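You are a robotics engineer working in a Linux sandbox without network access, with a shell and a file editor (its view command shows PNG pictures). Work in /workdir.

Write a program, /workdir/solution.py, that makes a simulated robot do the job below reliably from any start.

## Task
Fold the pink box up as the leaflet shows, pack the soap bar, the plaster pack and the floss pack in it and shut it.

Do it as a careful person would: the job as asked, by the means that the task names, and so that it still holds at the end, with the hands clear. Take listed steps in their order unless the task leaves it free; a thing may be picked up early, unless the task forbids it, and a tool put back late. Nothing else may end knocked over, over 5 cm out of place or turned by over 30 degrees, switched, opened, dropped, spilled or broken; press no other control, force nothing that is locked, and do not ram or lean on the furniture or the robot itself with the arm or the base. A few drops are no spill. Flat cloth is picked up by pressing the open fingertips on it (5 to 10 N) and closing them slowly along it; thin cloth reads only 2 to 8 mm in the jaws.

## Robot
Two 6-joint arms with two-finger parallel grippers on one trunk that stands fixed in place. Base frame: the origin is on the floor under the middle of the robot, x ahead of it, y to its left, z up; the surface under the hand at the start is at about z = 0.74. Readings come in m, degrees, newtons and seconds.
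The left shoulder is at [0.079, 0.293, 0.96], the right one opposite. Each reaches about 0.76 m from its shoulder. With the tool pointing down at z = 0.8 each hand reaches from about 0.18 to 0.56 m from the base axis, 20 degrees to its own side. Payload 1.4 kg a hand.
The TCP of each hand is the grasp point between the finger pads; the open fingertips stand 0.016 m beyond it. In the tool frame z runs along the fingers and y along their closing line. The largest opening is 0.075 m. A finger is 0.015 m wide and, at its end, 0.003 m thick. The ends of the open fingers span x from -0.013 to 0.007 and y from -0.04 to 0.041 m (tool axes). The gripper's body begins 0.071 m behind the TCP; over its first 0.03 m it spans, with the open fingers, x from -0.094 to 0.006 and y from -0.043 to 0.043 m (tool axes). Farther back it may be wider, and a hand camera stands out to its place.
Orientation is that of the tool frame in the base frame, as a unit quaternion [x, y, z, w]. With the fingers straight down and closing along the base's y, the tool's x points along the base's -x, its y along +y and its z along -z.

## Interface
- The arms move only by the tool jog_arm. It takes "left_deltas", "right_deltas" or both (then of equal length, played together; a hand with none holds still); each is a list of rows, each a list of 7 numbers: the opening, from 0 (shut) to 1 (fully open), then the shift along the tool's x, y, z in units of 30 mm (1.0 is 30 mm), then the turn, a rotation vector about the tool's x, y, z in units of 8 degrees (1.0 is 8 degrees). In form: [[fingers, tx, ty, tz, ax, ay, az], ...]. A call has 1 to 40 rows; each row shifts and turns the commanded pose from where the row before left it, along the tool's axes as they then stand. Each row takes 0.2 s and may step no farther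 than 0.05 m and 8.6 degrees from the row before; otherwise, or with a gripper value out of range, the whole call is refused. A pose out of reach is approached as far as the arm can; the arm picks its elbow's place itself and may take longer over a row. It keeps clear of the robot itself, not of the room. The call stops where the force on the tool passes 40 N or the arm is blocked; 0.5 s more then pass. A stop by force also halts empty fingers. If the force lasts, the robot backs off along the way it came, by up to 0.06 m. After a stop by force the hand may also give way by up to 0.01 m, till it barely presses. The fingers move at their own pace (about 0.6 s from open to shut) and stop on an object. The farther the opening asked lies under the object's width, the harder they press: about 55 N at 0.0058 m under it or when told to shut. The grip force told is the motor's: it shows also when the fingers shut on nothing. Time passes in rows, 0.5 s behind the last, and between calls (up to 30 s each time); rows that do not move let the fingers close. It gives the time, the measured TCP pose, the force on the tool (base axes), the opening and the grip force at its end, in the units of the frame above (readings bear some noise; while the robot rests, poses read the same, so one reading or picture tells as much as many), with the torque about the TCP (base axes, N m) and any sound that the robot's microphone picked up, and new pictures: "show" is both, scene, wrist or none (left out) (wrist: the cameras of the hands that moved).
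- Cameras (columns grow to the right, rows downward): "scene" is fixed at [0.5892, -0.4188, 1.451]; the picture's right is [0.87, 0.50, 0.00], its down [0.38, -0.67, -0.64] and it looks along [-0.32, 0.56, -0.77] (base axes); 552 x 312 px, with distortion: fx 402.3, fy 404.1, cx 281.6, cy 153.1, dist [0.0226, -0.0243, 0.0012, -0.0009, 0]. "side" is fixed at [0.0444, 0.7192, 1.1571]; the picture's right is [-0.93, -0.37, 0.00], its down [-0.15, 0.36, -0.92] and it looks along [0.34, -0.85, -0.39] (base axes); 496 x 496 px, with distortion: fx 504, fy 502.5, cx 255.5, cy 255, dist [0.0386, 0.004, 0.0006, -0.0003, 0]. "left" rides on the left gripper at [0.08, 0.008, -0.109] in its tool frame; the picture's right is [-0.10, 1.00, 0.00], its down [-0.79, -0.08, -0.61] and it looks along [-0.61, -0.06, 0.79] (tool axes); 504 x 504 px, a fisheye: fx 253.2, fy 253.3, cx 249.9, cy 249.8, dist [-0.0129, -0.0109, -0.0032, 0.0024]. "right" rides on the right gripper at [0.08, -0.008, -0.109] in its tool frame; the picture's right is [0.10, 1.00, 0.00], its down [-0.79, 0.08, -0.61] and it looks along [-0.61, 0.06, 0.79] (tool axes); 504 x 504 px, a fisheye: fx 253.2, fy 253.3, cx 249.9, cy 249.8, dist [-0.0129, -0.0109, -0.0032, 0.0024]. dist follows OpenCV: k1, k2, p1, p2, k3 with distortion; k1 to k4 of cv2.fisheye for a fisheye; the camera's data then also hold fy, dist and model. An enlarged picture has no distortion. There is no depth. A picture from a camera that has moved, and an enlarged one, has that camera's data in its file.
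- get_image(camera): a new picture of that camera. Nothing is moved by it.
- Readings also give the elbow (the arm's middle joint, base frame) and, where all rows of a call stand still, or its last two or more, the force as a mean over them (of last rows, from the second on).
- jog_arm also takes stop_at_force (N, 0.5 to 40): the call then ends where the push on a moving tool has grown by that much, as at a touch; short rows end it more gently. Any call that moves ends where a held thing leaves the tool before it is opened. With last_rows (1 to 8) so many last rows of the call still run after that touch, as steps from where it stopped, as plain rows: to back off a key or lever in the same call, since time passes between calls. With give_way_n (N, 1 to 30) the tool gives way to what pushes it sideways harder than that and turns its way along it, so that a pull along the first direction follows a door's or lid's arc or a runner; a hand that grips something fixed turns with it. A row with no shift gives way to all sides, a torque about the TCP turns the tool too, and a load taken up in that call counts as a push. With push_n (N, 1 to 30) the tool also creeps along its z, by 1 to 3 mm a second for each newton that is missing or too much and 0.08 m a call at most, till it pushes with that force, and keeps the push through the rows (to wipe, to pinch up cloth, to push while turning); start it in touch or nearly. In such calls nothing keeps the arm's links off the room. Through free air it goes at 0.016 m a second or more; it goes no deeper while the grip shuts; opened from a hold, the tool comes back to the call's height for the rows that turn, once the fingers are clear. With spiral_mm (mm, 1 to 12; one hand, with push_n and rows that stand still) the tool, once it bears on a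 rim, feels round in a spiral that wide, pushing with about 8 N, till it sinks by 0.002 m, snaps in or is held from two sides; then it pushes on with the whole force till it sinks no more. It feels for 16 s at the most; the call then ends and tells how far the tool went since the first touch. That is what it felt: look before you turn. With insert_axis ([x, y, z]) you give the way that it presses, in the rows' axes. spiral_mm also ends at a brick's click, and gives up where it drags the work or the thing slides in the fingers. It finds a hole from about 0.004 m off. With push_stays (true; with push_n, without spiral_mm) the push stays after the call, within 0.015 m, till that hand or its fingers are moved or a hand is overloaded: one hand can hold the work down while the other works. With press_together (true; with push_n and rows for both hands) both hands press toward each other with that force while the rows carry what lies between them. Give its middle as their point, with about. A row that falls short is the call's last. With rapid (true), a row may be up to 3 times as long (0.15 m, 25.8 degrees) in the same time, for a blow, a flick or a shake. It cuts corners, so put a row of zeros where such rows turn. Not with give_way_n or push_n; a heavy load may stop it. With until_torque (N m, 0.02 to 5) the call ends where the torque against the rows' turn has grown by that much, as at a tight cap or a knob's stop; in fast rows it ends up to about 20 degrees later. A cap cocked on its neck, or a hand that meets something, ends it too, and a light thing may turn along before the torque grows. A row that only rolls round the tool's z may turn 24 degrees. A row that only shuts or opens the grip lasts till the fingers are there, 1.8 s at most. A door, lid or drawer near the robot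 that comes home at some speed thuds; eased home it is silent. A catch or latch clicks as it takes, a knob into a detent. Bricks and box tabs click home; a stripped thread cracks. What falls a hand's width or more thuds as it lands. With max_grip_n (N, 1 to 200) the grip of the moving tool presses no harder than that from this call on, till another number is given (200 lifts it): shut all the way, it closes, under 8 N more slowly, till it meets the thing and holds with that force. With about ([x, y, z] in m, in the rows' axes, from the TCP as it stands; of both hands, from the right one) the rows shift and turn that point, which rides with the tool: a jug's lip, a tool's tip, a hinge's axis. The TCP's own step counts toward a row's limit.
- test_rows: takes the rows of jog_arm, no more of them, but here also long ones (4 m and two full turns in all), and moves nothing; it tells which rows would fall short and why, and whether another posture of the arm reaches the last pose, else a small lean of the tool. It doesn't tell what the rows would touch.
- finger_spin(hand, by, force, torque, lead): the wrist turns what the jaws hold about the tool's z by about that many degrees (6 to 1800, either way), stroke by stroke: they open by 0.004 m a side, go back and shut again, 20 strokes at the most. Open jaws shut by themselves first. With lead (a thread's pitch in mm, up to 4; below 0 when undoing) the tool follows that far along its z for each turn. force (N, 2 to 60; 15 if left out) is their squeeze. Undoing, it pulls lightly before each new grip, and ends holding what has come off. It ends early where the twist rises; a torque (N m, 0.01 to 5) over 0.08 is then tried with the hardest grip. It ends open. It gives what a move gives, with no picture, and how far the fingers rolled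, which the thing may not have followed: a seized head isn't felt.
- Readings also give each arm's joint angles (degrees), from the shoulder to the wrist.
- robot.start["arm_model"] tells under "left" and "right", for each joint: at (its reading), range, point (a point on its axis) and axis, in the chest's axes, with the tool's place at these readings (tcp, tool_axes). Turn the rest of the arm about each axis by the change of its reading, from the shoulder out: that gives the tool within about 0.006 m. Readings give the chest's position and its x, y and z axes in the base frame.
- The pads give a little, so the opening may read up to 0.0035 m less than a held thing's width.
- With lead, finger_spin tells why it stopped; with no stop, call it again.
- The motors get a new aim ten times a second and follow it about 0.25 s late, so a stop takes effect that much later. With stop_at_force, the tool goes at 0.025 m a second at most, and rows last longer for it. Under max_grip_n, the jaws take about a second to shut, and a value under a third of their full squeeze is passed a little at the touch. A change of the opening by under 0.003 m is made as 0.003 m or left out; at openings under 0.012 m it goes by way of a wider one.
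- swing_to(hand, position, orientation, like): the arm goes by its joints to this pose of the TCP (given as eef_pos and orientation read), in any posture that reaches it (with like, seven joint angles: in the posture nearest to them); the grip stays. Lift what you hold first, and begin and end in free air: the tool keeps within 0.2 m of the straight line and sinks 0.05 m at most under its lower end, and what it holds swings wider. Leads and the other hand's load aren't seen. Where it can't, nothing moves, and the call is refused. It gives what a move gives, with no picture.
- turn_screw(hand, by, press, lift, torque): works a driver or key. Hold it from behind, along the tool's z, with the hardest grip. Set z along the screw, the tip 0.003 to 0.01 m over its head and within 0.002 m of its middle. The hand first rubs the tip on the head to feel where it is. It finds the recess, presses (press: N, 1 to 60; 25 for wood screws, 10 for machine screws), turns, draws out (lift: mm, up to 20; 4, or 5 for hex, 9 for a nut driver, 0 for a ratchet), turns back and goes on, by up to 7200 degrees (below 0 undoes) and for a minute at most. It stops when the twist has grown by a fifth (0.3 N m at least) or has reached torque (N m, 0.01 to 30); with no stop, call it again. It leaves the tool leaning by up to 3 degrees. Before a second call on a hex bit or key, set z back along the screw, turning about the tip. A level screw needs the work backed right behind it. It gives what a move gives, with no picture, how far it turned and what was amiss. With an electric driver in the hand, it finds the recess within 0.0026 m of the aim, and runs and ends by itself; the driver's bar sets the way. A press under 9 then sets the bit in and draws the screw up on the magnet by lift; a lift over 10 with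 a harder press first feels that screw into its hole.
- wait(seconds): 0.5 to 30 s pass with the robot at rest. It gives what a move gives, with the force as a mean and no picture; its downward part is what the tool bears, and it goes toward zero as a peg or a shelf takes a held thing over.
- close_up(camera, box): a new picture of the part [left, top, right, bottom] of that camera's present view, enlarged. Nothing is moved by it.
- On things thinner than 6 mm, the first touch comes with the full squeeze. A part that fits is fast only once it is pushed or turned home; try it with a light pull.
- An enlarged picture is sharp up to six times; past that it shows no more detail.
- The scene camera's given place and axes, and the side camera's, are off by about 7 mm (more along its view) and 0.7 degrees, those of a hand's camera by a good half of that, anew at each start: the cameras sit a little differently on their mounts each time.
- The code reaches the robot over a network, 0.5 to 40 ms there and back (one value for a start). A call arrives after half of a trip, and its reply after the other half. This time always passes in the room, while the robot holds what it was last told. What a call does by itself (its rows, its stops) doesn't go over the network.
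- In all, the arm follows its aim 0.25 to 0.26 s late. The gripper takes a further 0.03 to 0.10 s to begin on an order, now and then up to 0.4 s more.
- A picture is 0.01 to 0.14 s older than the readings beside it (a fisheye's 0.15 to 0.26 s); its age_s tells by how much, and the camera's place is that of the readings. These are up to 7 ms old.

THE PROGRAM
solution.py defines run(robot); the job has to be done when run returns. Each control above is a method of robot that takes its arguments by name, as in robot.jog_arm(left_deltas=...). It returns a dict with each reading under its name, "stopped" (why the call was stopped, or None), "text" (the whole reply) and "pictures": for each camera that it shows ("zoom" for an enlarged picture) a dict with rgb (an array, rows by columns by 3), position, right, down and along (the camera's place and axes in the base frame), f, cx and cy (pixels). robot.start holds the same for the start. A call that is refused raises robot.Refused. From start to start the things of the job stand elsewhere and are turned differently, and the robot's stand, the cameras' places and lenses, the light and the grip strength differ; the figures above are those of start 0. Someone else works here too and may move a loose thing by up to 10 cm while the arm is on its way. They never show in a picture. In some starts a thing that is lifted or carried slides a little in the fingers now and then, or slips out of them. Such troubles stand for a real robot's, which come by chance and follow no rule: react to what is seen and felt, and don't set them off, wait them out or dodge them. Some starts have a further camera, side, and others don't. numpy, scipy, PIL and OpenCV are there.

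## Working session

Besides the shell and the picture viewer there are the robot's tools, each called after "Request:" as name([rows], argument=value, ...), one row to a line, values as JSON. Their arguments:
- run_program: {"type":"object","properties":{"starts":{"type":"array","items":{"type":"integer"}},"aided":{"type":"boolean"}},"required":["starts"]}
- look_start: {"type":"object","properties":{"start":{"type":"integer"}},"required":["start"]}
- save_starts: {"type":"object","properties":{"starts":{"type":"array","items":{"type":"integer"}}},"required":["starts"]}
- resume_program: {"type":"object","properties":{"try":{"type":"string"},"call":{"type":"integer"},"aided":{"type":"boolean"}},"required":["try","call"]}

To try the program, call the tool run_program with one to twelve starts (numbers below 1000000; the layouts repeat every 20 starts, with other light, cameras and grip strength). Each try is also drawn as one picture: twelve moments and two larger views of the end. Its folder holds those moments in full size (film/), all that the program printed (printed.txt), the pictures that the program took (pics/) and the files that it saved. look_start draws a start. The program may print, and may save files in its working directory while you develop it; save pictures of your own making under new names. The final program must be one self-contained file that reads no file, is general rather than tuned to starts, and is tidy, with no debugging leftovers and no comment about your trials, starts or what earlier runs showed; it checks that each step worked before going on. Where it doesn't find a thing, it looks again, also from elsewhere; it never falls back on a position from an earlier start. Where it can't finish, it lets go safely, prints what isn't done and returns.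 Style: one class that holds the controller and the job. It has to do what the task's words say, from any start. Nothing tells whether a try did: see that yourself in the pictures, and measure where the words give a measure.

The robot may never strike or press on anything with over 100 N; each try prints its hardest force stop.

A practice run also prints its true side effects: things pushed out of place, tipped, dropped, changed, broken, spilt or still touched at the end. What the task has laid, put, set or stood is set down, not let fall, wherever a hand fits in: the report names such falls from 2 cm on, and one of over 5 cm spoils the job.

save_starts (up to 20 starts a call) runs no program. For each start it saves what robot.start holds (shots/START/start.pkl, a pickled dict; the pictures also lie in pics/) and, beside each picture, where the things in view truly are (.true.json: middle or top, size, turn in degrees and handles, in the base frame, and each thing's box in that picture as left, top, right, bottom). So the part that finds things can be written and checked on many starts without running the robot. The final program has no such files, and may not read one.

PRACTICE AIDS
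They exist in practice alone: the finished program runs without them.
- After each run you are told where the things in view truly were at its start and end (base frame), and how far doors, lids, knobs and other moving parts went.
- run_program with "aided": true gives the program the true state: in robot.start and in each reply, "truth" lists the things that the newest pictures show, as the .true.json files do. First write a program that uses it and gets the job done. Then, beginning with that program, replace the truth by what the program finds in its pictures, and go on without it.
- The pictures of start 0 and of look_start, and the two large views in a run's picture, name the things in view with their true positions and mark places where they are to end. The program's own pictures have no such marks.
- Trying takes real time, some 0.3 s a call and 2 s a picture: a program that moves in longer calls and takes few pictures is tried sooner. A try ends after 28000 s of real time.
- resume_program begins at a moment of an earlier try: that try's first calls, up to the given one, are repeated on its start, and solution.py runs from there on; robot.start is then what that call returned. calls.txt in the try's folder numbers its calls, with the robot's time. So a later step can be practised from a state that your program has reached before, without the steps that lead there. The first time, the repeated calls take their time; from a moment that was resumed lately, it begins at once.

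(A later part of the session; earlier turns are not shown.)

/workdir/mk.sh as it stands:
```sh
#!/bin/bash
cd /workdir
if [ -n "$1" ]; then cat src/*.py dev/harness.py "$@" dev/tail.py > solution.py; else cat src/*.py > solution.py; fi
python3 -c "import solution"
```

```bash
cd /workdir && cat dev/harness.py dev/full.py dev/fresh.py dev/tail.py lg.sh; cat dev/pin2.py; cat /tmp/se.py 2>/dev/null
```

```text
import pickle, time, inspect
np.set_printoptions(precision=1, suppress=True, linewidth=190)
SHORT={'far side':'FS','near side':'NS','far front ear':'ff','near front ear':'nf','far back ear':'fb','near back ear':'nb','front wall':'FW','wall top':'WT','inner wall':'IW','back wall':'BW','lid':'LID','far wing':'fw','near wing':'nw','flap':'FL'}
def truth_name(k,handed):
    f,n=('right','left') if handed>0 else ('left','right')
    return k.replace('far',f).replace('near ',n+' ').replace('wing','lid wing').replace('flap','lid flap')
class Dev(BoxPacker):
    tries=4;verbose=1;cheat=False;finger=0;clicks=0;adrift=set()
    def truth(s,r=None):
        d=s.__dict__.setdefault('known',{})
        d.update({t['name'].replace('pink box ',''):t for t in (r or s.reading).get('truth',[])});return d
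    def true_shape(s):
        t=s.truth();b=t.get('pink box');sh=s.state[:SHAPE].copy()
        if b is None or s.mock:return sh
        sh[:2]=b['centre'][:2];sh[3]=np.radians(b['yaw'])
        for k in SHORT:
            n=truth_name(k,sh[HANDED])
            if n in t:sh[FOLD[k]]=np.radians(t[n]['now'])
        return sh
    @property
    def mock(s): return type(s.robot.r).__name__=='Mock'
    def say(s,tag,*hands):
        if s.mock:return
        t=s.truth();b=t.get('pink box');o='%5.1f #%d %s:'%(s.reading['time'],s.robot.n,tag)
        for h in hands:o+=' %s%s w%.1f g%.0f F%s'%(h[0].upper(),s.fingertip(h,s.finger),s.width(h),s.reading[h+'_grip_force'],np.round(s.reading[h+'_force']).astype(int))
        if b:
            sh=s.true_shape();o+=' box(%.0f %.0f %.1f t%.0f)'%(sh[0]*1000,sh[1]*1000,b['yaw'],b['tilt'])
            o+=' '+' '.join('%s%.0f'%(SHORT[k],np.degrees(sh[FOLD[k]])) for k in SHORT if abs(sh[FOLD[k]])>0.015)
        ex=[l for l in s.reading['text'].split('\n') if not l.startswith(('left_','right_','chest','time','stops so','left joints','right joints','truth'))]
        print(o,*[e[:200] for e in ex])
    def box_from_truth(s):
        t=s.truth(s.robot.start)['pink box'];s.state[:5]=t['centre'][0],t['centre'][1],0.74,np.radians(t['yaw']),np.sign(np.cos(np.radians(t['yaw'])))
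    def caller(s):
        own={n for n in dir(Dev) if n in Dev.__dict__}|{'move','move_both','jog','travel','settle','ease','follow','trace'}
        for f in inspect.stack(0)[2:]:
            if f.function not in own and not f.function.startswith('<'):return f.function
    def jog(s,steps,**k):
        if s.mock:s.robot.r.tag=s.caller()
        q0={h:s.read_joints(h) for h in steps};r=super().jog(steps,**k)
        if not s.mock:
            with open('jogs.pkl','ab') as f:pickle.dump(dict(n=s.robot.n,who=s.caller(),ok=r,q0=q0,steps=steps,reading={k:v for k,v in s.reading.items() if k not in('pictures','text','truth')}),f)
        if s.verbose>1 or not r or 'heard' in s.reading:s.say(s.caller(),*steps)
        return r
    split=False
    def move(s,hand,aims,*a,**k):
        if not s.split:return super().move(hand,aims,*a,**k)
        return all([super(Dev,s).move(hand,[aim],*a,**k) for aim in aims])
    def inspect(s,hand,name,degrees):
        if s.mock:return s.expect(name,degrees,3)
        return super().inspect(hand,name,degrees)
    def fit_view(s,name,view):
        r=super().fit_view(name,view);s.misses.append(round(r*1000));return r
    def look(s,name,view=None):
        if s.mock:return View(s.robot.start['pictures'][name],np.eye(4))
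        view=view or BoxPacker.view(s,name);s.misses=[]
        before={k:(v.copy() if hasattr(v,'copy') else v) for k,v in s.__dict__.items() if k in('state','covariance','joints','slack')}
        t0=s.tool(name)
        try:return super().look(name,view)
        finally:
            sh=s.true_shape();d=s.state[:SHAPE]-sh;d[3]=(d[3]+np.pi)%(2*np.pi)-np.pi
            pickle.dump(dict(before,name=name,picture=view.picture,true=sh,after=s.state.copy(),reading={k:v for k,v in s.reading.items() if k not in('pictures','text')},model=s.model,chest=s.chest,mount=s.mount),open('look_%03d.pkl'%s.robot.n,'wb'))
            if s.verbose:print('   look #%d %s %s: m%s err%s %.1f'%(s.robot.n,name,s.caller(),s.misses,d[:3]*1000,np.degrees(d[3])),*['%s%+.0f'%(SHORT[k],np.degrees(d[FOLD[k]])) for k in SHORT if abs(d[FOLD[k]])>0.035],'hand%s'%((s.tool(name)-t0)[:3,3]*1000))
    TAGS=dict(set_up='cal',fold_sides='sides',fold_ears='ears',fold_front='front',fold_lid='lid',raise_back='back',pack='packed',shut='end')
    def attempt(s,step,*a):
        class W:
            def __eq__(w,o):return step==o
            def __ne__(w,o):return step!=o
            def __call__(w):
                try:step()
                except Exception as e:
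                    import traceback;s.say('MISHAP %s %s'%(type(e).__name__,[x.name for x in traceback.extract_tb(e.__traceback__)][1:]));raise
        r=super().attempt(W(),*a)
        if step.__name__ in('set_up','pack','shut') and r and not s.mock:print(s.goods_err(GOODS))
        if r:s.ckpt(s.TAGS[step.__name__])
        return r
    def find_box(s,creases):
        if s.mock:return
        V=[];v0=s.view;s.view=lambda n:V.append((n,v0(n))) or V[-1][1]
        before={k:(v.copy() if hasattr(v,'copy') else v) for k,v in s.__dict__.items() if k in('state','covariance','joints','slack','model','chest','mount')}
        try:super().find_box(creases)
        finally:del s.view
        sh=s.true_shape();d=s.state[:SHAPE]-sh;pickle.dump(dict(before,V=[(n,v.picture) for n,v in V],true=sh),open('fbox_%03d.pkl'%s.robot.n,'wb'))
        print('   find_box #%d err%s %.1f'%(s.robot.n,d[:3]*1000,(np.degrees(d[3])+180)%360-180),*['%s%+.0f'%(SHORT[k],np.degrees(d[FOLD[k]])) for k in SHORT if abs(d[FOLD[k]])>0.035])
    def crease(s,name):
        super().crease(name);s.say('creased '+name)
    def goods_err(s,names):
        t=s.truth();o=[]
        for g in names:
            p={**s.goods,**s.packed}[g]
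            if g in t:o.append('%s(%.0f %.0f %.0f) true(%.0f %.0f %.0f %.0f t%d)'%(g[:4],p[0]*1000,p[1]*1000,np.degrees(p[2]),*np.array(t[g]['centre'])*1000,t[g]['yaw'],t[g]['tilt']))
        return ' '.join(o)
    def search_good(s,name,views,*a,**k):
        if not s.mock:pickle.dump(dict(v=[tuple(v) for v in views],name=name,a=a,state=s.state,goods=s.goods,T=s.truth()),open('view_%03d.pkl'%s.robot.n,'wb'))
        r=super().search_good(name,views,*a,**k);s.score=r[1];return r
    def sight(s,hand,name,*a):
        r=super().sight(hand,name,*a);print('   sight #%d %s %s sc%.2f %s'%(s.robot.n,s.caller(),r,s.score,s.goods_err([name])));return r
    def shift_box(s,side,place):
        print('   shift to',place*[1000,1000,57.3]);r=super().shift_box(side,place);s.say('shifted');return r
    def drag(s,name,target):
        print('   drag',name,'to',target*[1000,1000,57.3]);return super().drag(name,target)
    def zoom(s,cam,P,w):
        if s.mock:return
        P=carry(box_frame(s.state),np.array(P)*MM);p=s.robot.start['pictures'][cam]
        c=s.camera(cam,p)[0];u=project(p,c,P);k=p['f']*w*MM/((P-c[:3,3])@c[:3,2])/2;H,W=p['rgb'].shape[:2];ky=k*H/W
        return s.robot.close_up(camera=cam,box=[int(max(0,u[0]-k)),int(max(0,u[1]-ky)),int(min(W,u[0]+k)),int(min(H,u[1]+ky))])
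    def ckpt(s,tag):
        if s.mock:return
        s.say('CKPT '+tag)
        d={k:v for k,v in s.__dict__.items() if k not in('robot',)};d['start0']=s.robot.start;d['n']=s.robot.n
        pickle.dump(d,open('ck_%s.pkl'%tag,'wb'))
class Count:
    def __init__(s,r,n=0): s.r=r;s.n=n;s.start=r.start;s.Refused=r.Refused
    def __getattr__(s,k):
        def f(**kw):
            s.n+=1;return getattr(s.r,k)(**kw)
        return f
def fresh(robot,cls=None):
    s=(cls or Dev)(Count(robot))
    if s.mock:robot.bind(s)
    return s
def resume(robot,path,cls=None):
    d=pickle.load(open('/workdir/runs/%s/ck_%s.pkl'%tuple(path.split(':')),'rb'));s=object.__new__(cls or Dev);st=d.pop('start0');n=d.pop('n');s.__dict__.update(d);s.robot=Count(robot,n);s.robot.start=st
    if s.mock:robot.r=dict(s.reading);robot.bind(s)
    return s
def go(s,after=None,until=None):
    L=[x[1:] for x in s.steps()];names=[s.TAGS[f.__name__] for f,_ in L]
    for n,f in list(zip(names,L))[names.index(after)+1 if after else 0:]:
        if not s.attempt(*f,s.tries):print('NOT DONE',n);return
        if n==until:break
    print('DONE')
def auto(robot,*paths):
    for p in paths:
        d=pickle.load(open('/workdir/runs/%s/ck_%s.pkl'%tuple(p.split(':')),'rb'))
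        if abs(d['reading']['time']-robot.start['time'])<3 and np.abs(np.subtract(d['reading']['left_eef_pos'],robot.start['left_eef_pos'])).max()<.003:return resume(robot,p)
    raise SystemExit('no checkpoint %s'%robot.start['time'])
def run(robot):
    s=fresh(robot);s.truth(robot.start);go(s)


_run=run
def run(robot):
    try: _run(robot)
    except Failed as e: print('FAILED',e)
    finally:
        if type(robot).__name__!='Mock': print(' '*2600)
#!/bin/bash
# lg.sh RUN [grep -v pattern]
cd /workdir; grep -v '^ *$' runs/$1/printed.txt | sed -E 's/FS(8[89]|9[0-2]) NS(8[89]|9[0-2]) ff(89|9[01]) nf(89|9[01]) //; s/FW(89|90) WT(79|8[0-9]) IW(9[0-9]|10[01]) ?//; s/fb(88|89|9[01]) nb(88|89|9[01]) ?//; s/  +/ /g; s/\[ /[/g' | cut -c1-${W:-200}
import pickle,glob,sys,re,numpy as np
sys.path.insert(0,'/workdir')
from solution import *
np.set_printoptions(precision=0,suppress=True,linewidth=200)
for run in sys.argv[1:]:
    who={int(m[1]):m[2] for m in re.finditer(r'look #(\d+) \w+ (\w+)',open('runs/%s/printed.txt'%run).read())}
    T={int(l.split()[0]):float(l.split()[1]) for l in open('runs/%s/calls.txt'%run) if l.split() and l.split()[0].isdigit()}
    J=[];f=open('runs/%s/jogs.pkl'%run,'rb')
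    while True:
        try:J.append(pickle.load(f))
        except EOFError:break
    L={int(f.split('_')[-1][:-4]):f for f in sorted(glob.glob('runs/%s/look_*.pkl'%run))};ns=sorted(L)
    for a,b in zip(ns,ns[1:]):
        if who.get(a)!='pinch_lift':continue
        A,B=pickle.load(open(L[a],'rb')),pickle.load(open(L[b],'rb'));h=A['name']
        js=[d for d in J if a<d['n']<b]
        jw=[d for d in js if d['who']=='jaws']
        if not jw:continue
        i=js.index(jw[0]);ch=np.degrees(B['true'][5:]-A['true'][5:]);k=np.abs(ch).argmax()
        nm=''.join(x[0] for x in CREASES[k].split())
        if nm not in os.environ.get('K','fs ns').split() if (os:=__import__('os')) else 0:continue
        seq=[d for d in js[i-1:] if d['who'] in('pinch_lift',) or d is jw[0]]
        print(run[-7:],'#%d %s %.0f>%.0f'%(a,nm,np.degrees(A['true'][5+k]),np.degrees(B['true'][5+k])),' '.join('w%.0f/F%.0f%s'%(d['reading'][h+'_width']*1000,d['reading'][h+'_force'][2],'' if d['ok'] else '!'+(d['reading']['stopped'] or 'short').split(':')[-1][1:16]) for d in seq))
import pickle,glob,sys,numpy as np
sys.path.insert(0,'/workdir')
from solution import *
np.set_printoptions(precision=1,suppress=True,linewidth=200)
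rows=[]
for run in sorted(glob.glob('runs/07[7]_*')+glob.glob('runs/068_*')):
    J=[];f=open('%s/jogs.pkl'%run,'rb')
    while True:
        try:J.append(pickle.load(f))
        except EOFError:break
    for a,b in zip(J,J[1:]):
        h=list(b['steps'])[0]
        if len(b['steps'])==1 and len(b['steps'][h])==1 and b['who']!='jaws' and h in a['steps'] and a['ok'] and b['ok'] and b['n']==a['n']+1:
            c0,c1=a['steps'][h][-1][0],b['steps'][h][0][0]
            if np.abs(c0[:3,:3]-c1[:3,:3]).max()>1e-6:continue
            d=(c1-c0)[:3,3]*1000;m=(np.array(b['reading'][h+'_eef_pos'])-a['reading'][h+'_eef_pos'])*1000
            if np.linalg.norm(d)<.3:continue
            rows.append((b['who'],b['reading'][h+'_joint angles'][3],np.linalg.norm(d),np.linalg.norm(d-m),m@d/(d@d)))
for who in sorted({r[0] for r in rows}):
  for lo,hi in((0,40),(40,55),(55,75),(75,180)):
    R=np.array([r[2:] for r in rows if r[0]==who and lo<=r[1]<hi])
    if len(R)>4:print(who,lo,hi,len(R),'miss before',np.percentile(R[:,0],[50,90]),'after',np.percentile(R[:,1],[50,90,100]),'gain',np.percentile(R[:,2],[10,50,90]))
```

```bash
cd /workdir && cat dev/jl.py dev/tr.py; ls runs/077_start77 | head -20; nproc; free -g | head -2
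```

```text
import pickle,sys,numpy as np
np.set_printoptions(precision=1,suppress=True)
f=open('runs/%s/jogs.pkl'%sys.argv[1],'rb');a,b=int(sys.argv[2]),int(sys.argv[3])
while True:
    try:d=pickle.load(f)
    except EOFError:break
    r=d['reading']
    if a<=d['n']<=b:print(d['n'],d['who'],*['%s %s w%.1f F%s g%.0f'%(h[0],np.array(r[h+'_eef_pos'])*1000,r[h+'_width']*1000,np.round(r[h+'_force']),r[h+'_grip_force']) for h in d['steps']],r.get('heard',''),r['stopped'] or '')
import pickle,glob,re,sys,numpy as np
sys.path.insert(0,'/workdir')
from solution import *
run=sys.argv[1];a,b=int(sys.argv[2]),int(sys.argv[3])
who={int(m[1]):m[2] for m in re.finditer(r'look #(\d+) \w+ (\w+)',open('runs/%s/printed.txt'%run).read())}
for f in sorted(glob.glob('runs/%s/look_*.pkl'%run),key=lambda f:int(f.split('_')[-1][:-4])):
    n=int(f.split('_')[-1][:-4])
    if a<=n<=b:
        d=pickle.load(open(f,'rb'));t,e=d['true'],d['after']
        print(n,who.get(n),'true %.0f %.0f %.0f'%(t[0]*1e3,t[1]*1e3,np.degrees(t[3])),'est %.0f %.0f %.0f'%(e[0]*1e3,e[1]*1e3,np.degrees(e[3])),*['%s %.0f/%.0f'%(k,np.degrees(t[FOLD[n]]),np.degrees(e[FOLD[n]])) for n,k in SHORT.items() if k in sys.argv[4:]])
calls.txt
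ck_back.pkl
ck_cal.pkl
ck_ears.pkl
ck_front.pkl
ck_lid.pkl
ck_sides.pkl
fbox_1027.pkl
fbox_110.pkl
fbox_1158.pkl
fbox_891.pkl
film
film.png
jogs.pkl
look_011.pkl
look_014.pkl
look_017.pkl
look_020.pkl
look_023.pkl
look_027.pkl
2
               total        used        free      shared  buff/cache   available
Mem:               3           0           3           0           0           3
```

```bash
cd /workdir && cp solution.py /tmp/sol_dev.py; ./mk.sh dev/full.py dev/fresh.py; python3 dev/pin2.py $(ls runs | grep -E '^(064|067|068|077)_') 2>&1 | cut -c1-170
```

```text
_start0 #59 fs 0>7 w62/F29 w58/F29 w57/F22 w42/F19
_start0 #78 fs 7>13 w62/F29 w58/F30 w55/F22 w46/F20 w45/F20
_start0 #152 ns 0>12 w62/F31 w56/F31 w55/F22 w51/F22 w45/F22
_start1 #59 fs -0>7 w62/F28 w55/F27 w54/F23 w40/F20
_start1 #78 fs 7>17 w62/F27 w54/F27 w54/F22 w46/F21 w45/F21
_start1 #153 ns 0>8 w62/F27 w57/F26 w57/F20 w54/F20
_start1 #171 ns 8>14 w62/F28 w56/F27 w53/F22 w46/F21 w45/F20
_start1 #194 ns 14>23 w62/F26 w56/F26 w50/F19 w45/F20 w44/F20
start10 #59 fs 0>7 w61/F26 w55/F25 w54/F21 w29/F19
start10 #78 fs 7>16 w62/F26 w54/F26 w46/F21 w46/F20 w45/F19
start10 #162 ns 0>7 w62/F26 w57/F26 w56/F19 w40/F20
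start10 #179 ns 7>13 w62/F27 w57/F27 w50/F19 w46/F18 w45/F20
start11 #74 fs -0>0 w61/F27 w52/F27 w47/F20
start11 #174 ns 0>10 w62/F26 w55/F27 w48/F20 w45/F21 w45/F20
start11 #195 ns 10>19 w62/F27 w52/F27 w46/F21 w45/F19 w44/F20
start11 #255 fs 0>7 w62/F27 w59/F27 w58/F20 w44/F20
start11 #274 fs 7>17 w62/F27 w57/F27 w48/F19 w46/F20 w45/F19
start13 #59 ns 0>4 w62/F25 w56/F26 w55/F19 w32/F20
start13 #76 ns 4>3 w62/F25 w53/F25 w45/F20
start13 #91 ns 3>5 w62/F27 w55/F25 w47/F19
start13 #106 ns 5>4 w62/F27 w55/F25 w54/F22 w34/F19
start13 #123 ns 4>6 w62/F24 w55/F26 w43/F19
start13 #139 ns 6>6 w62/F25 w55/F25 w51/F20
start13 #168 ns 6>4 w62/F25 w55/F25 w45/F17
start13 #183 ns 4>4 w62/F26 w56/F25 w46/F15
start13 #224 ns 6>12 w63/F27 w55/F27 w54/F20 w45/F20 w45/F20
start13 #243 ns 12>20 w62/F27 w54/F27 w52/F20 w45/F21 w44/F20
start13 #300 fs 0>5 w61/F27 w58/F26 w58/F21 w45/F19
start13 #381 fs 5>9 w62/F26 w56/F27 w56/F23 w50/F20
start13 #400 fs 9>18 w62/F26 w56/F27 w48/F21 w46/F20 w45/F20
_start2 #59 fs 0>8 w61/F30 w58/F27 w57/F23 w53/F22
_start2 #75 fs 8>10 w61/F29 w58/F27 w57/F21 w39/F20
_start2 #93 fs 10>14 w61/F28 w57/F28 w49/F20 w46/F21 w45/F21
_start2 #165 ns -0>7 w62/F28 w57/F28 w56/F20 w44/F21
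_start2 #182 ns 7>12 w61/F27 w56/F28 w55/F22 w49/F21 w45/F21
_start3 #59 fs 0>8 w62/F29 w58/F29 w57/F22 w45/F20
_start3 #77 fs 8>14 w61/F29 w56/F29 w55/F23 w46/F21 w45/F22
_start3 #176 ns 0>12 w61/F29 w57/F28 w57/F21 w51/F22 w45/F21
_start7 #59 fs 0>8 w62/F29 w58/F28 w58/F23 w40/F20
_start7 #78 fs 8>13 w62/F28 w58/F29 w55/F23 w46/F20 w45/F20
_start7 #152 ns 0>8 w62/F28 w58/F28 w57/F21 w54/F22 w21/F18
_start7 #173 ns 8>19 w62/F28 w55/F27 w53/F23 w46/F21 w45/F22
start24 #73 ns 0>12 w70/F27 w62/F27 w61/F20 w46/F22 w45/F20
start24 #93 ns 12>16 w70/F27 w60/F27 w56/F21 w45/F21 w45/F20
start24 #156 fs 0>10 w69/F28 w67/F28 w66/F21 w42/F21
start24 #175 fs 10>17 w69/F27 w66/F27 w55/F20 w46/F20 w45/F18
start25 #59 fs 0>3 w70/F28 w66/F28 w24/F19
start25 #74 fs 3>10 w70/F27 w67/F26 w66/F22 w26/F19
start25 #93 fs 10>13 w69/F27 w63/F26 w57/F20 w45/F19 w45/F19
start25 #113 fs 13>12 w70/F28 w64/F27 w58/F0!the force on th
start25 #131 fs 12>12 w70/F27 w62/F28 w52/F19 w25/F0
start25 #150 fs 12>11 w70/F9 w32/F10 w1/F3
start25 #185 fs 11>11 w70/F9 w34/F10 w20/F4
start25 #202 fs 11>20 w70/F9 w33/F10 w28/F7 w25/F8 w25/F9
start26 #59 fs 0>8 w69/F26 w64/F27 w64/F22 w49/F16
start26 #77 fs 8>12 w69/F27 w61/F27 w60/F22 w40/F-1!the arm was blo
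start26 #97 fs 12>20 w69/F27 w60/F27 w52/F20 w45/F19 w40/F0!the arm was blo
start26 #188 ns 0>9 w70/F28 w66/F28 w64/F20 w50/F20
start26 #206 ns 9>12 w70/F27 w64/F27 w62/F20 w55/F20 w45/F21
start26 #225 ns 12>16 w70/F27 w64/F27 w62/F22 w52/F-0!the force on th
start28 #59 ns 0>9 w70/F28 w64/F27 w63/F20 w52/F20
start28 #77 ns 9>18 w70/F28 w64/F27 w62/F22 w57/F19 w45/F20
start28 #150 fs 0>9 w69/F27 w65/F27 w64/F22 w51/F21
start28 #169 fs 9>15 w69/F26 w65/F28 w63/F21 w55/F20 w45/F17
start29 #59 ns 0>8 w70/F28 w62/F28 w62/F21 w45/F20
start29 #78 ns 8>16 w70/F27 w63/F28 w56/F21 w46/F20 w45/F20
start29 #138 fs 0>8 w69/F29 w64/F28 w63/F21 w55/F23
start29 #157 fs 8>12 w69/F27 w64/F28 w62/F22 w55/F0!the force on th
start29 #177 fs 12>19 w69/F28 w62/F28 w58/F21 w46/F21 w45/F20
start32 #59 fs 0>10 w70/F28 w67/F28 w65/F22 w46/F22
start32 #77 fs 10>20 w70/F27 w66/F27 w64/F22 w46/F17 w45/F16
start32 #172 ns 0>13 w70/F27 w65/F28 w64/F20 w59/F20 w45/F19
start32 #191 ns 13>21 w69/F28 w63/F27 w60/F22 w52/F19 w44/F20
start34 #59 fs 0>8 w69/F26 w63/F26 w62/F20 w52/F19
start34 #77 fs 8>9 w69/F27 w61/F27 w55/F0!the force on th
start34 #95 fs 9>13 w69/F28 w63/F28 w46/F19 w46/F18 w45/F18
start34 #116 fs 13>12 w69/F28 w62/F27 w56/F0!the force on th
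start34 #133 fs 12>12 w69/F26 w62/F26 w56/F-0!the force on th
start34 #150 fs 12>18 w69/F26 w60/F27 w51/F18 w46/F20 w45/F20
start34 #211 ns 0>9 w70/F29 w65/F29 w64/F21 w59/F22 w29/F18
start34 #250 ns 9>18 w70/F29 w64/F29 w61/F23 w46/F20 w45/F19
start35 #59 ns 0>10 w70/F28 w65/F27 w63/F21 w55/F20
start35 #76 ns 10>17 w70/F26 w64/F27 w58/F19 w46/F18 w45/F20
start35 #137 fs 0>10 w69/F28 w67/F28 w66/F22 w24/F20
start35 #156 fs 10>18 w69/F26 w64/F28 w62/F22 w55/F21 w45/F20
start36 #59 fs 0>6 w69/F29 w65/F28 w64/F22 w43/F16
start36 #78 fs 6>15 w70/F28 w62/F28 w58/F21 w45/F17 w39/F0!the arm was blo
start36 #149 ns 0>8 w70/F30 w65/F28 w64/F21 w41/F20
start36 #168 ns 8>18 w70/F30 w64/F28 w63/F21 w57/F20 w45/F18
start38 #59 fs 0>8 w69/F25 w63/F26 w61/F21 w38/F18
start38 #78 fs 8>20 w69/F27 w67/F27 w64/F20 w45/F18 w45/F16
start38 #141 ns 0>9 w70/F25 w64/F26 w64/F19 w49/F20
start38 #159 ns 9>20 w70/F26 w64/F25 w61/F20 w46/F19 w45/F18
start40 #59 fs 0>7 w70/F29 w68/F28 w67/F20 w55/F17
start40 #77 fs 7>10 w70/F29 w66/F29 w64/F22 w2/F13
start40 #95 fs 10>14 w69/F30 w66/F29 w59/F20 w46/F16 w45/F13
start40 #174 ns 0>7 w70/F30 w63/F30 w62/F21 w49/F17
start40 #193 ns 7>13 w70/F29 w64/F29 w62/F20 w51/F14 w45/F15
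start40 #213 ns 13>22 w70/F29 w63/F30 w60/F21 w45/F15 w44/F13
start41 #59 fs -0>2 w68/F27 w63/F26 w62/F19
start41 #75 fs 2>5 w69/F27 w62/F27 w61/F19 w29/F16
start41 #94 fs 5>6 w69/F28 w61/F27 w48/F18
start41 #111 fs 6>7 w69/F27 w63/F27 w53/F17
start41 #126 fs 7>8 w69/F27 w63/F28 w50/F20
start41 #141 fs 8>8 w69/F26 w63/F27 w55/F15
start41 #172 fs 8>13 w71/F26 w62/F27 w57/F17 w46/F15 w45/F11
start41 #193 fs 13>20 w69/F27 w62/F28 w55/F18 w45/F16 w44/F11
start41 #267 ns 0>8 w70/F27 w65/F25 w64/F19 w50/F12
start41 #284 ns 8>12 w70/F27 w65/F27 w63/F18 w46/F16 w45/F13
start41 #305 ns 12>17 w70/F26 w63/F27 w57/F19 w46/F16 w45/F11
start42 #59 fs 0>6 w68/F28 w60/F27 w59/F22 w44/F15
start42 #76 fs 6>7 w69/F28 w66/F29 w63/F15 w12/F15
start42 #95 fs 7>8 w69/F28 w62/F28 w58/F18
start42 #110 fs 8>8 w69/F29 w65/F27 w62/F19 w46/F11 w12/F-1!the held thing 
start42 #132 fs 8>8 w69/F30 w64/F29 w60/F16 w5/F10
start42 #151 fs 8>8 w69/F28 w63/F28 w56/F18
start42 #185 fs 8>8 w71/F29 w64/F29 w61/F18 w45/F14 w29/F0!the held thing 
start42 #206 fs 8>13 w69/F28 w61/F28 w59/F16 w46/F15 w45/F11
start42 #227 fs 13>20 w69/F28 w60/F28 w53/F12 w45/F14 w44/F10
start42 #299 ns 0>8 w70/F28 w63/F29 w63/F21 w52/F18
start42 #316 ns 8>19 w69/F30 w65/F28 w61/F20 w45/F15 w45/F12
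start43 #59 fs 0>7 w70/F30 w66/F29 w64/F21 w49/F17
start43 #78 fs 7>6 w70/F29 w66/F28 w60/F19 w0/F14
start43 #97 fs 6>6 w70/F28 w66/F28 w54/F22
start43 #113 fs 6>9 w70/F29 w66/F28 w56/F20
start43 #130 fs 9>9 w69/F28 w66/F28 w55/F0!the force on th
start43 #146 fs 9>13 w69/F29 w65/F28 w49/F19 w46/F15 w45/F12
start43 #185 fs 13>20 w70/F27 w64/F28 w56/F23 w46/F17 w45/F11
start43 #260 ns 0>6 w69/F27 w67/F27 w66/F18 w50/F15
start43 #279 ns 6>14 w70/F28 w63/F28 w59/F19 w45/F16 w45/F13
start47 #59 fs 0>3 w70/F28 w66/F28 w51/F18
start47 #76 fs 3>5 w70/F29 w67/F29 w59/F17
start47 #91 ns 0>0 w69/F28 w66/F28 w56/F20
start47 #107 fs 5>6 w70/F27 w65/F27 w37/F19
start47 #124 fs 6>6 w69/F29 w66/F28 w62/F15 w0/F12
start47 #143 fs 6>13 w69/F28 w66/F29 w58/F16 w45/F15 w43/F9
start47 #180 fs 13>23 w69/F28 w65/F29 w58/F19 w45/F16 w44/F11
start47 #269 ns 0>7 w70/F28 w64/F27 w62/F19 w53/F17
start47 #287 ns 7>8 w70/F28 w65/F28 w63/F18 w30/F15
start47 #306 ns 8>12 w70/F28 w63/F28 w60/F20 w50/F16 w45/F12
start47 #327 ns 12>20 w70/F29 w64/F27 w58/F21 w45/F15 w45/F11
start50 #59 fs 0>5 w69/F26 w63/F26 w62/F18 w44/F15
start50 #77 fs 5>10 w69/F26 w64/F26 w62/F20 w45/F15
start50 #96 fs 10>14 w69/F26 w63/F26 w46/F18 w46/F16 w45/F10
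start50 #159 ns 0>2 w69/F27 w65/F26 w63/F18
start50 #176 ns 2>5 w69/F27 w64/F28 w63/F19 w60/F0!the force on th
start50 #194 ns 5>6 w70/F27 w65/F25 w35/F16
start50 #209 ns 6>7 w70/F25 w65/F26 w44/F16
start50 #224 ns 7>10 w70/F26 w65/F24 w63/F18 w52/F14
start50 #241 ns 10>16 w70/F27 w63/F26 w46/F18 w46/F15 w45/F11
start51 #73 ns 0>11 w70/F26 w62/F27 w55/F17 w45/F16 w45/F12
start51 #94 ns 11>16 w70/F27 w59/F27 w49/F20 w45/F15 w44/F14
start51 #114 ns 16>28 w70/F28 w60/F26 w50/F15 w44/F17 w43/F13
start51 #174 fs 0>2 w69/F26 w66/F27 w50/F19
start51 #191 fs 2>5 w69/F27 w65/F27 w64/F19 w47/F16
start51 #208 fs 5>7 w69/F27 w64/F26 w55/F18
start51 #225 fs 7>7 w69/F27 w65/F27 w38/F17
start51 #242 fs 7>13 w69/F27 w61/F27 w58/F19 w46/F16 w45/F12
start51 #265 fs 13>19 w69/F27 w62/F27 w52/F21 w45/F15 w44/F12
start53 #59 ns 0>0 w70/F25 w63/F27 w52/F14
start53 #76 ns 0>1 w70/F25 w62/F25 w61/F16 w5/F12
start53 #95 ns 1>0 w69/F23 w62/F26 w32/F16
start53 #110 ns 0>2 w70/F27 w63/F26 w56/F16
start53 #125 fs 0>0 w70/F24 w63/F24 w50/F18
start53 #140 ns 2>2 w70/F26 w62/F26 w57/F18 w2/F10
start53 #174 ns 2>3 w69/F25 w64/F24 w61/F17 w6/F9
start53 #191 ns 3>14 w70/F25 w64/F25 w60/F17 w46/F13 w45/F10
start53 #214 ns 14>22 w69/F29 w62/F27 w53/F22 w45/F14 w44/F12
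start53 #275 fs 0>2 w69/F27 w64/F28 w54/F18
start53 #292 fs 2>3 w70/F27 w62/F27 w54/F18
start53 #309 fs 3>3 w70/F26 w64/F26 w50/F19
start53 #326 fs 3>4 w70/F26 w62/F28 w42/F18
start53 #343 fs 4>4 w69/F27 w61/F26 w49/F19
start53 #360 fs 4>10 w70/F26 w65/F27 w60/F20 w46/F12 w11/F0!the held thing 
start53 #400 fs 10>22 w70/F26 w64/F28 w49/F17 w45/F15 w43/F10
start57 #59 fs 0>3 w69/F27 w63/F27 w62/F19 w45/F16
start57 #78 fs 3>6 w69/F27 w61/F27 w42/F17
start57 #95 fs 6>7 w69/F27 w62/F27 w48/F13
start57 #112 fs 7>7 w69/F27 w63/F26 w48/F17
start57 #129 fs 7>7 w69/F26 w64/F27 w49/F18
start57 #146 fs 7>5 w69/F29 w0/F2!the force on th
start57 #181 fs 5>8 w69/F27 w62/F26 w50/F19
start57 #198 fs 8>8 w69/F27 w64/F27 w48/F18
start57 #215 fs 8>5 w69/F27 w62/F26 w50/F17
start57 #232 fs 5>8 w69/F26 w63/F26 w47/F18
start57 #248 fs 8>8 w69/F28 w62/F27 w42/F17
start57 #265 ns 0>0 w69/F28 w64/F26 w54/F19
start57 #298 fs 8>9 w69/F27 w65/F27 w43/F17
start57 #315 fs 9>9 w69/F26 w64/F26 w34/F18
start57 #332 fs 9>9 w69/F27 w62/F27 w53/F14
start57 #348 fs 9>8 w69/F26 w64/F27 w45/F18
start57 #364 fs 8>10 w69/F26 w66/F27 w54/F18
start57 #380 fs 10>8 w69/F27 w64/F27 w55/F18
start57 #413 fs 8>9 w69/F28 w65/F28 w56/F18
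start57 #430 fs 9>10 w69/F26 w63/F28 w46/F18
start57 #447 fs 10>8 w69/F26 w64/F26 w58/F19
start57 #464 fs 8>10 w69/F27 w66/F27 w46/F17
start57 #481 fs 10>7 w69/F27 w62/F27 w37/F17
start57 #498 fs 7>7 w69/F27 w64/F27 w56/F18 w46/F15 w13/F0!the held thing 
start59 #59 fs 0>5 w70/F27 w63/F26 w62/F19 w29/F16
start59 #78 fs 5>17 w69/F26 w62/F26 w53/F17 w46/F16 w45/F12
start59 #157 ns 0>4 w70/F29 w66/F28 w63/F20 w20/F12
start59 #176 ns 4>10 w70/F26 w65/F26 w64/F18 w56/F14
start59 #195 ns 10>18 w70/F28 w64/F28 w57/F18 w45/F16 w43/F13
start60 #59 fs 0>10 w70/F28 w66/F30 w65/F22 w41/F22
start60 #78 fs 10>14 w69/F28 w64/F30 w46/F18 w46/F20 w45/F19
start60 #171 ns 0>8 w70/F32 w65/F31 w64/F22 w57/F22
start60 #191 ns 8>15 w70/F29 w62/F29 w56/F38 w46/F22 w45/F21
start64 #73 ns 0>11 w70/F27 w59/F26 w55/F19 w46/F21 w45/F20
start64 #93 ns 11>24 w70/F27 w46/F28 w45/F20 w44/F21 w44/F22
start64 #155 fs 0>10 w69/F28 w67/F29 w66/F22 w57/F19
start64 #172 fs 10>23 w69/F28 w46/F28 w46/F21 w45/F20 w45/F22
start65 #59 fs 0>3 w70/F29 w67/F27 w27/F21
start65 #76 fs 3>8 w70/F26 w65/F27 w64/F21 w52/F21
start65 #95 fs 8>10 w69/F27 w66/F27 w54/F20
start65 #111 fs 10>14 w70/F27 w63/F26 w54/F26 w46/F20 w45/F19
start65 #174 ns 0>8 w69/F27 w65/F29 w64/F21 w48/F20
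start65 #193 ns 8>16 w70/F31 w61/F29 w46/F22 w46/F21 w45/F21
start69 #59 ns 0>8 w70/F30 w64/F28 w63/F23 w47/F21
start69 #76 ns 8>13 w70/F28 w62/F28 w46/F19 w46/F20 w45/F21
start69 #99 ns 13>24 w70/F30 w59/F30 w45/F21 w45/F21 w44/F21
start69 #163 fs 0>9 w69/F27 w65/F27 w64/F21 w48/F20
start69 #182 fs 9>17 w69/F28 w59/F28 w50/F22 w46/F21 w44/F20
start72 #59 fs 0>9 w70/F28 w66/F28 w65/F22 w46/F18
start72 #78 fs 9>21 w69/F27 w59/F27 w45/F21 w45/F20 w45/F20
start72 #141 ns 0>13 w70/F29 w65/F30 w64/F21 w59/F21 w45/F19
start72 #160 ns 13>28 w69/F28 w55/F29 w45/F21 w45/F20 w43/F21
start73 #59 ns 0>8 w69/F25 w64/F27 w63/F20 w57/F19
start73 #76 ns 8>12 w70/F25 w62/F26 w50/F19 w46/F18 w45/F20
start73 #98 ns 12>10 w69/F26 w61/F27 w50/F21
start73 #167 ns 12>21 w70/F26 w59/F28 w45/F20 w45/F20 w44/F21
start74 #59 fs 0>9 w69/F27 w65/F27 w64/F22 w58/F21
start74 #78 fs 9>11 w69/F28 w53/F1!the force on th
start74 #93 fs 11>26 w69/F28 w46/F28 w45/F21 w45/F24 w43/F25
start74 #154 ns 0>12 w70/F28 w66/F27 w65/F22 w62/F19 w27/F18
start74 #174 ns 12>27 w70/F28 w55/F28 w45/F20 w45/F20 w44/F21
start75 #59 ns 0>9 w70/F26 w66/F27 w64/F20 w55/F21
start75 #78 ns 9>13 w70/F27 w64/F26 w49/F20 w46/F22 w45/F20
start75 #99 ns 13>20 w69/F28 w60/F27 w45/F21 w45/F19 w44/F20
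start75 #160 fs 0>9 w70/F28 w66/F27 w64/F22 w48/F22
start75 #177 fs 9>13 w69/F26 w64/F27 w46/F21 w45/F20 w45/F20
start75 #198 fs 13>24 w69/F28 w56/F28 w45/F21 w45/F22 w44/F21
start76 #59 fs 0>11 w69/F28 w64/F27 w56/F21 w45/F17 w39/F1!the arm was blo
start76 #81 fs 11>16 w69/F27 w58/F26 w46/F20 w45/F19 w36/F1!the arm was blo
start76 #154 ns 0>12 w69/F27 w64/F27 w64/F22 w53/F21 w45/F19
start76 #175 ns 12>10 w69/F29 w61/F28 w52/F21
start77 #59 fs 0>8 w69/F26 w65/F26 w64/F21 w43/F18
start77 #78 fs 8>6 w69/F25 w61/F26 w62/F-1!the force on th
start77 #113 fs 6>13 w69/F27 w59/F26 w46/F18 w46/F18 w45/F19
start77 #134 fs 13>24 w69/F27 w60/F26 w49/F18 w45/F18 w44/F17
start77 #204 ns 0>9 w70/F27 w64/F26 w63/F19 w57/F19
start77 #223 ns 9>7 w70/F26 w59/F26 w54/F4!the force on th
start77 #241 ns 7>11 w70/F26 w63/F26 w49/F20 w46/F17 w45/F19
start77 #264 ns 11>10 w70/F26 w62/F25 w65/F1!the force on th
start78 #59 fs 0>11 w69/F24 w67/F26 w66/F19 w54/F18
start78 #78 fs 11>15 w70/F25 w61/F27 w45/F19 w45/F19 w44/F18
start78 #139 ns 0>7 w70/F26 w64/F26 w63/F19 w10/F16
start78 #156 ns 7>12 w70/F26 w63/F26 w45/F18 w45/F19 w45/F19
start78 #177 ns 12>10 w70/F24 w62/F26 w52/F2!the force on th
start78 #225 ns 10>17 w69/F26 w64/F24 w54/F21 w45/F19 w45/F18
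start79 #59 fs 0>3 w70/F26 w64/F26 w64/F20 w14/F19
start79 #78 fs 3>13 w69/F26 w63/F26 w62/F21 w54/F19 w45/F18
start79 #101 fs 13>24 w69/F26 w55/F27 w45/F19 w45/F21 w43/F20
start79 #179 ns 0>10 w70/F27 w64/F27 w63/F20 w54/F18
start79 #198 ns 10>8 w70/F26 w62/F26 w61/F0!the force on th
start79 #216 ns 8>13 w70/F26 w61/F27 w46/F19 w46/F20 w45/F19
```

```bash
cd /workdir && diff <(sed -n '/def pinch_lean/,/def overfold/p' src_064/30_fold.py) <(sed -n '/def pinch_lean/,/def overfold/p' src/30_fold.py); grep -n '"far side": Crease' src_0*/00_head.py
```

```text
1c1
<     def pinch_lean(self, hand, name, edge, yaw, width=62, least=0):
---
>     def pinch_lean(self, hand, name, edge, yaw, width, least=0):
5,6c5,6
<         for lean in range(least, 35, 5):
<             aims = [self.aim(inside, stance(yaw, lean, outer * roll), width, -outer) for roll in (-3, 32)]
---
>         for lean in range(least, 40, 5):
>             aims = [self.aim(inside + (8, 0, up), stance(yaw, lean, outer * roll), width, -outer) for roll, up in ((-3, 18), (-3, -10), (32, 0))]
29c29
<             width = self.jaws(hand, 2, 17)
---
>             width = self.jaws(hand, 2, 24 if name.endswith("side") and self.angle(name) > 5.5 else 17)
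45c45
<             if self.folded(names[-1], edge)[2] <= 11:
---
>             if self.folded(names[-1], edge)[2] <= 13.5:
52c52
<         if self.folded(names[-1], edge)[2] <= 11:
---
>         if self.folded(names[-1], edge)[2] <= 13.5:
src_064/00_head.py:90:    "far side": Crease(-1, (135.4, -55, 0), 90, 62, 28, 143, 78, 74, (15, 52), (-90, 33, 0)),
src_067/00_head.py:91:    "far side": Crease(-1, (135.4, -55, 0), 90, 70, 28, 143, 78, 74, (15, 52), (-90, 33, 0)),
src_068/00_head.py:91:    "far side": Crease(-1, (135.4, -55, 0), 90, 70, 28, 143, 78, 74, (15, 52), (-90, 33, 0)),
src_077/00_head.py:91:    "far side": Crease(-1, (135.4, -55, 0), 90, 70, 28, 143, 78, 74, (15, 52), (-90, 33, 0)),
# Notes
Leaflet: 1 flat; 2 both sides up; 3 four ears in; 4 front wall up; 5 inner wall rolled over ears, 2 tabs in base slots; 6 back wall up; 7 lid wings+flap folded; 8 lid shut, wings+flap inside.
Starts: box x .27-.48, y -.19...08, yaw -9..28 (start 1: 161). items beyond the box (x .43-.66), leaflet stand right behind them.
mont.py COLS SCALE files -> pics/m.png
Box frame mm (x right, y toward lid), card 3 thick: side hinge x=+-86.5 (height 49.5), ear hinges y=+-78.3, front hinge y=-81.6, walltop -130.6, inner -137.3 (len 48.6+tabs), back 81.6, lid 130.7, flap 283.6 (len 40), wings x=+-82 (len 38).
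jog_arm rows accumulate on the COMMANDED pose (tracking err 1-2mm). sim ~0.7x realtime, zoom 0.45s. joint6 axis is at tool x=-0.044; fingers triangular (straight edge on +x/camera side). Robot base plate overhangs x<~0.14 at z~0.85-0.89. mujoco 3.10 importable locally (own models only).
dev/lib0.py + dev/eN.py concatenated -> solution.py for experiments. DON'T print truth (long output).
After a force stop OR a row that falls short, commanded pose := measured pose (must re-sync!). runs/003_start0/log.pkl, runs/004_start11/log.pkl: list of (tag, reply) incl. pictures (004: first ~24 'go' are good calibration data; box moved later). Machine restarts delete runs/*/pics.
```

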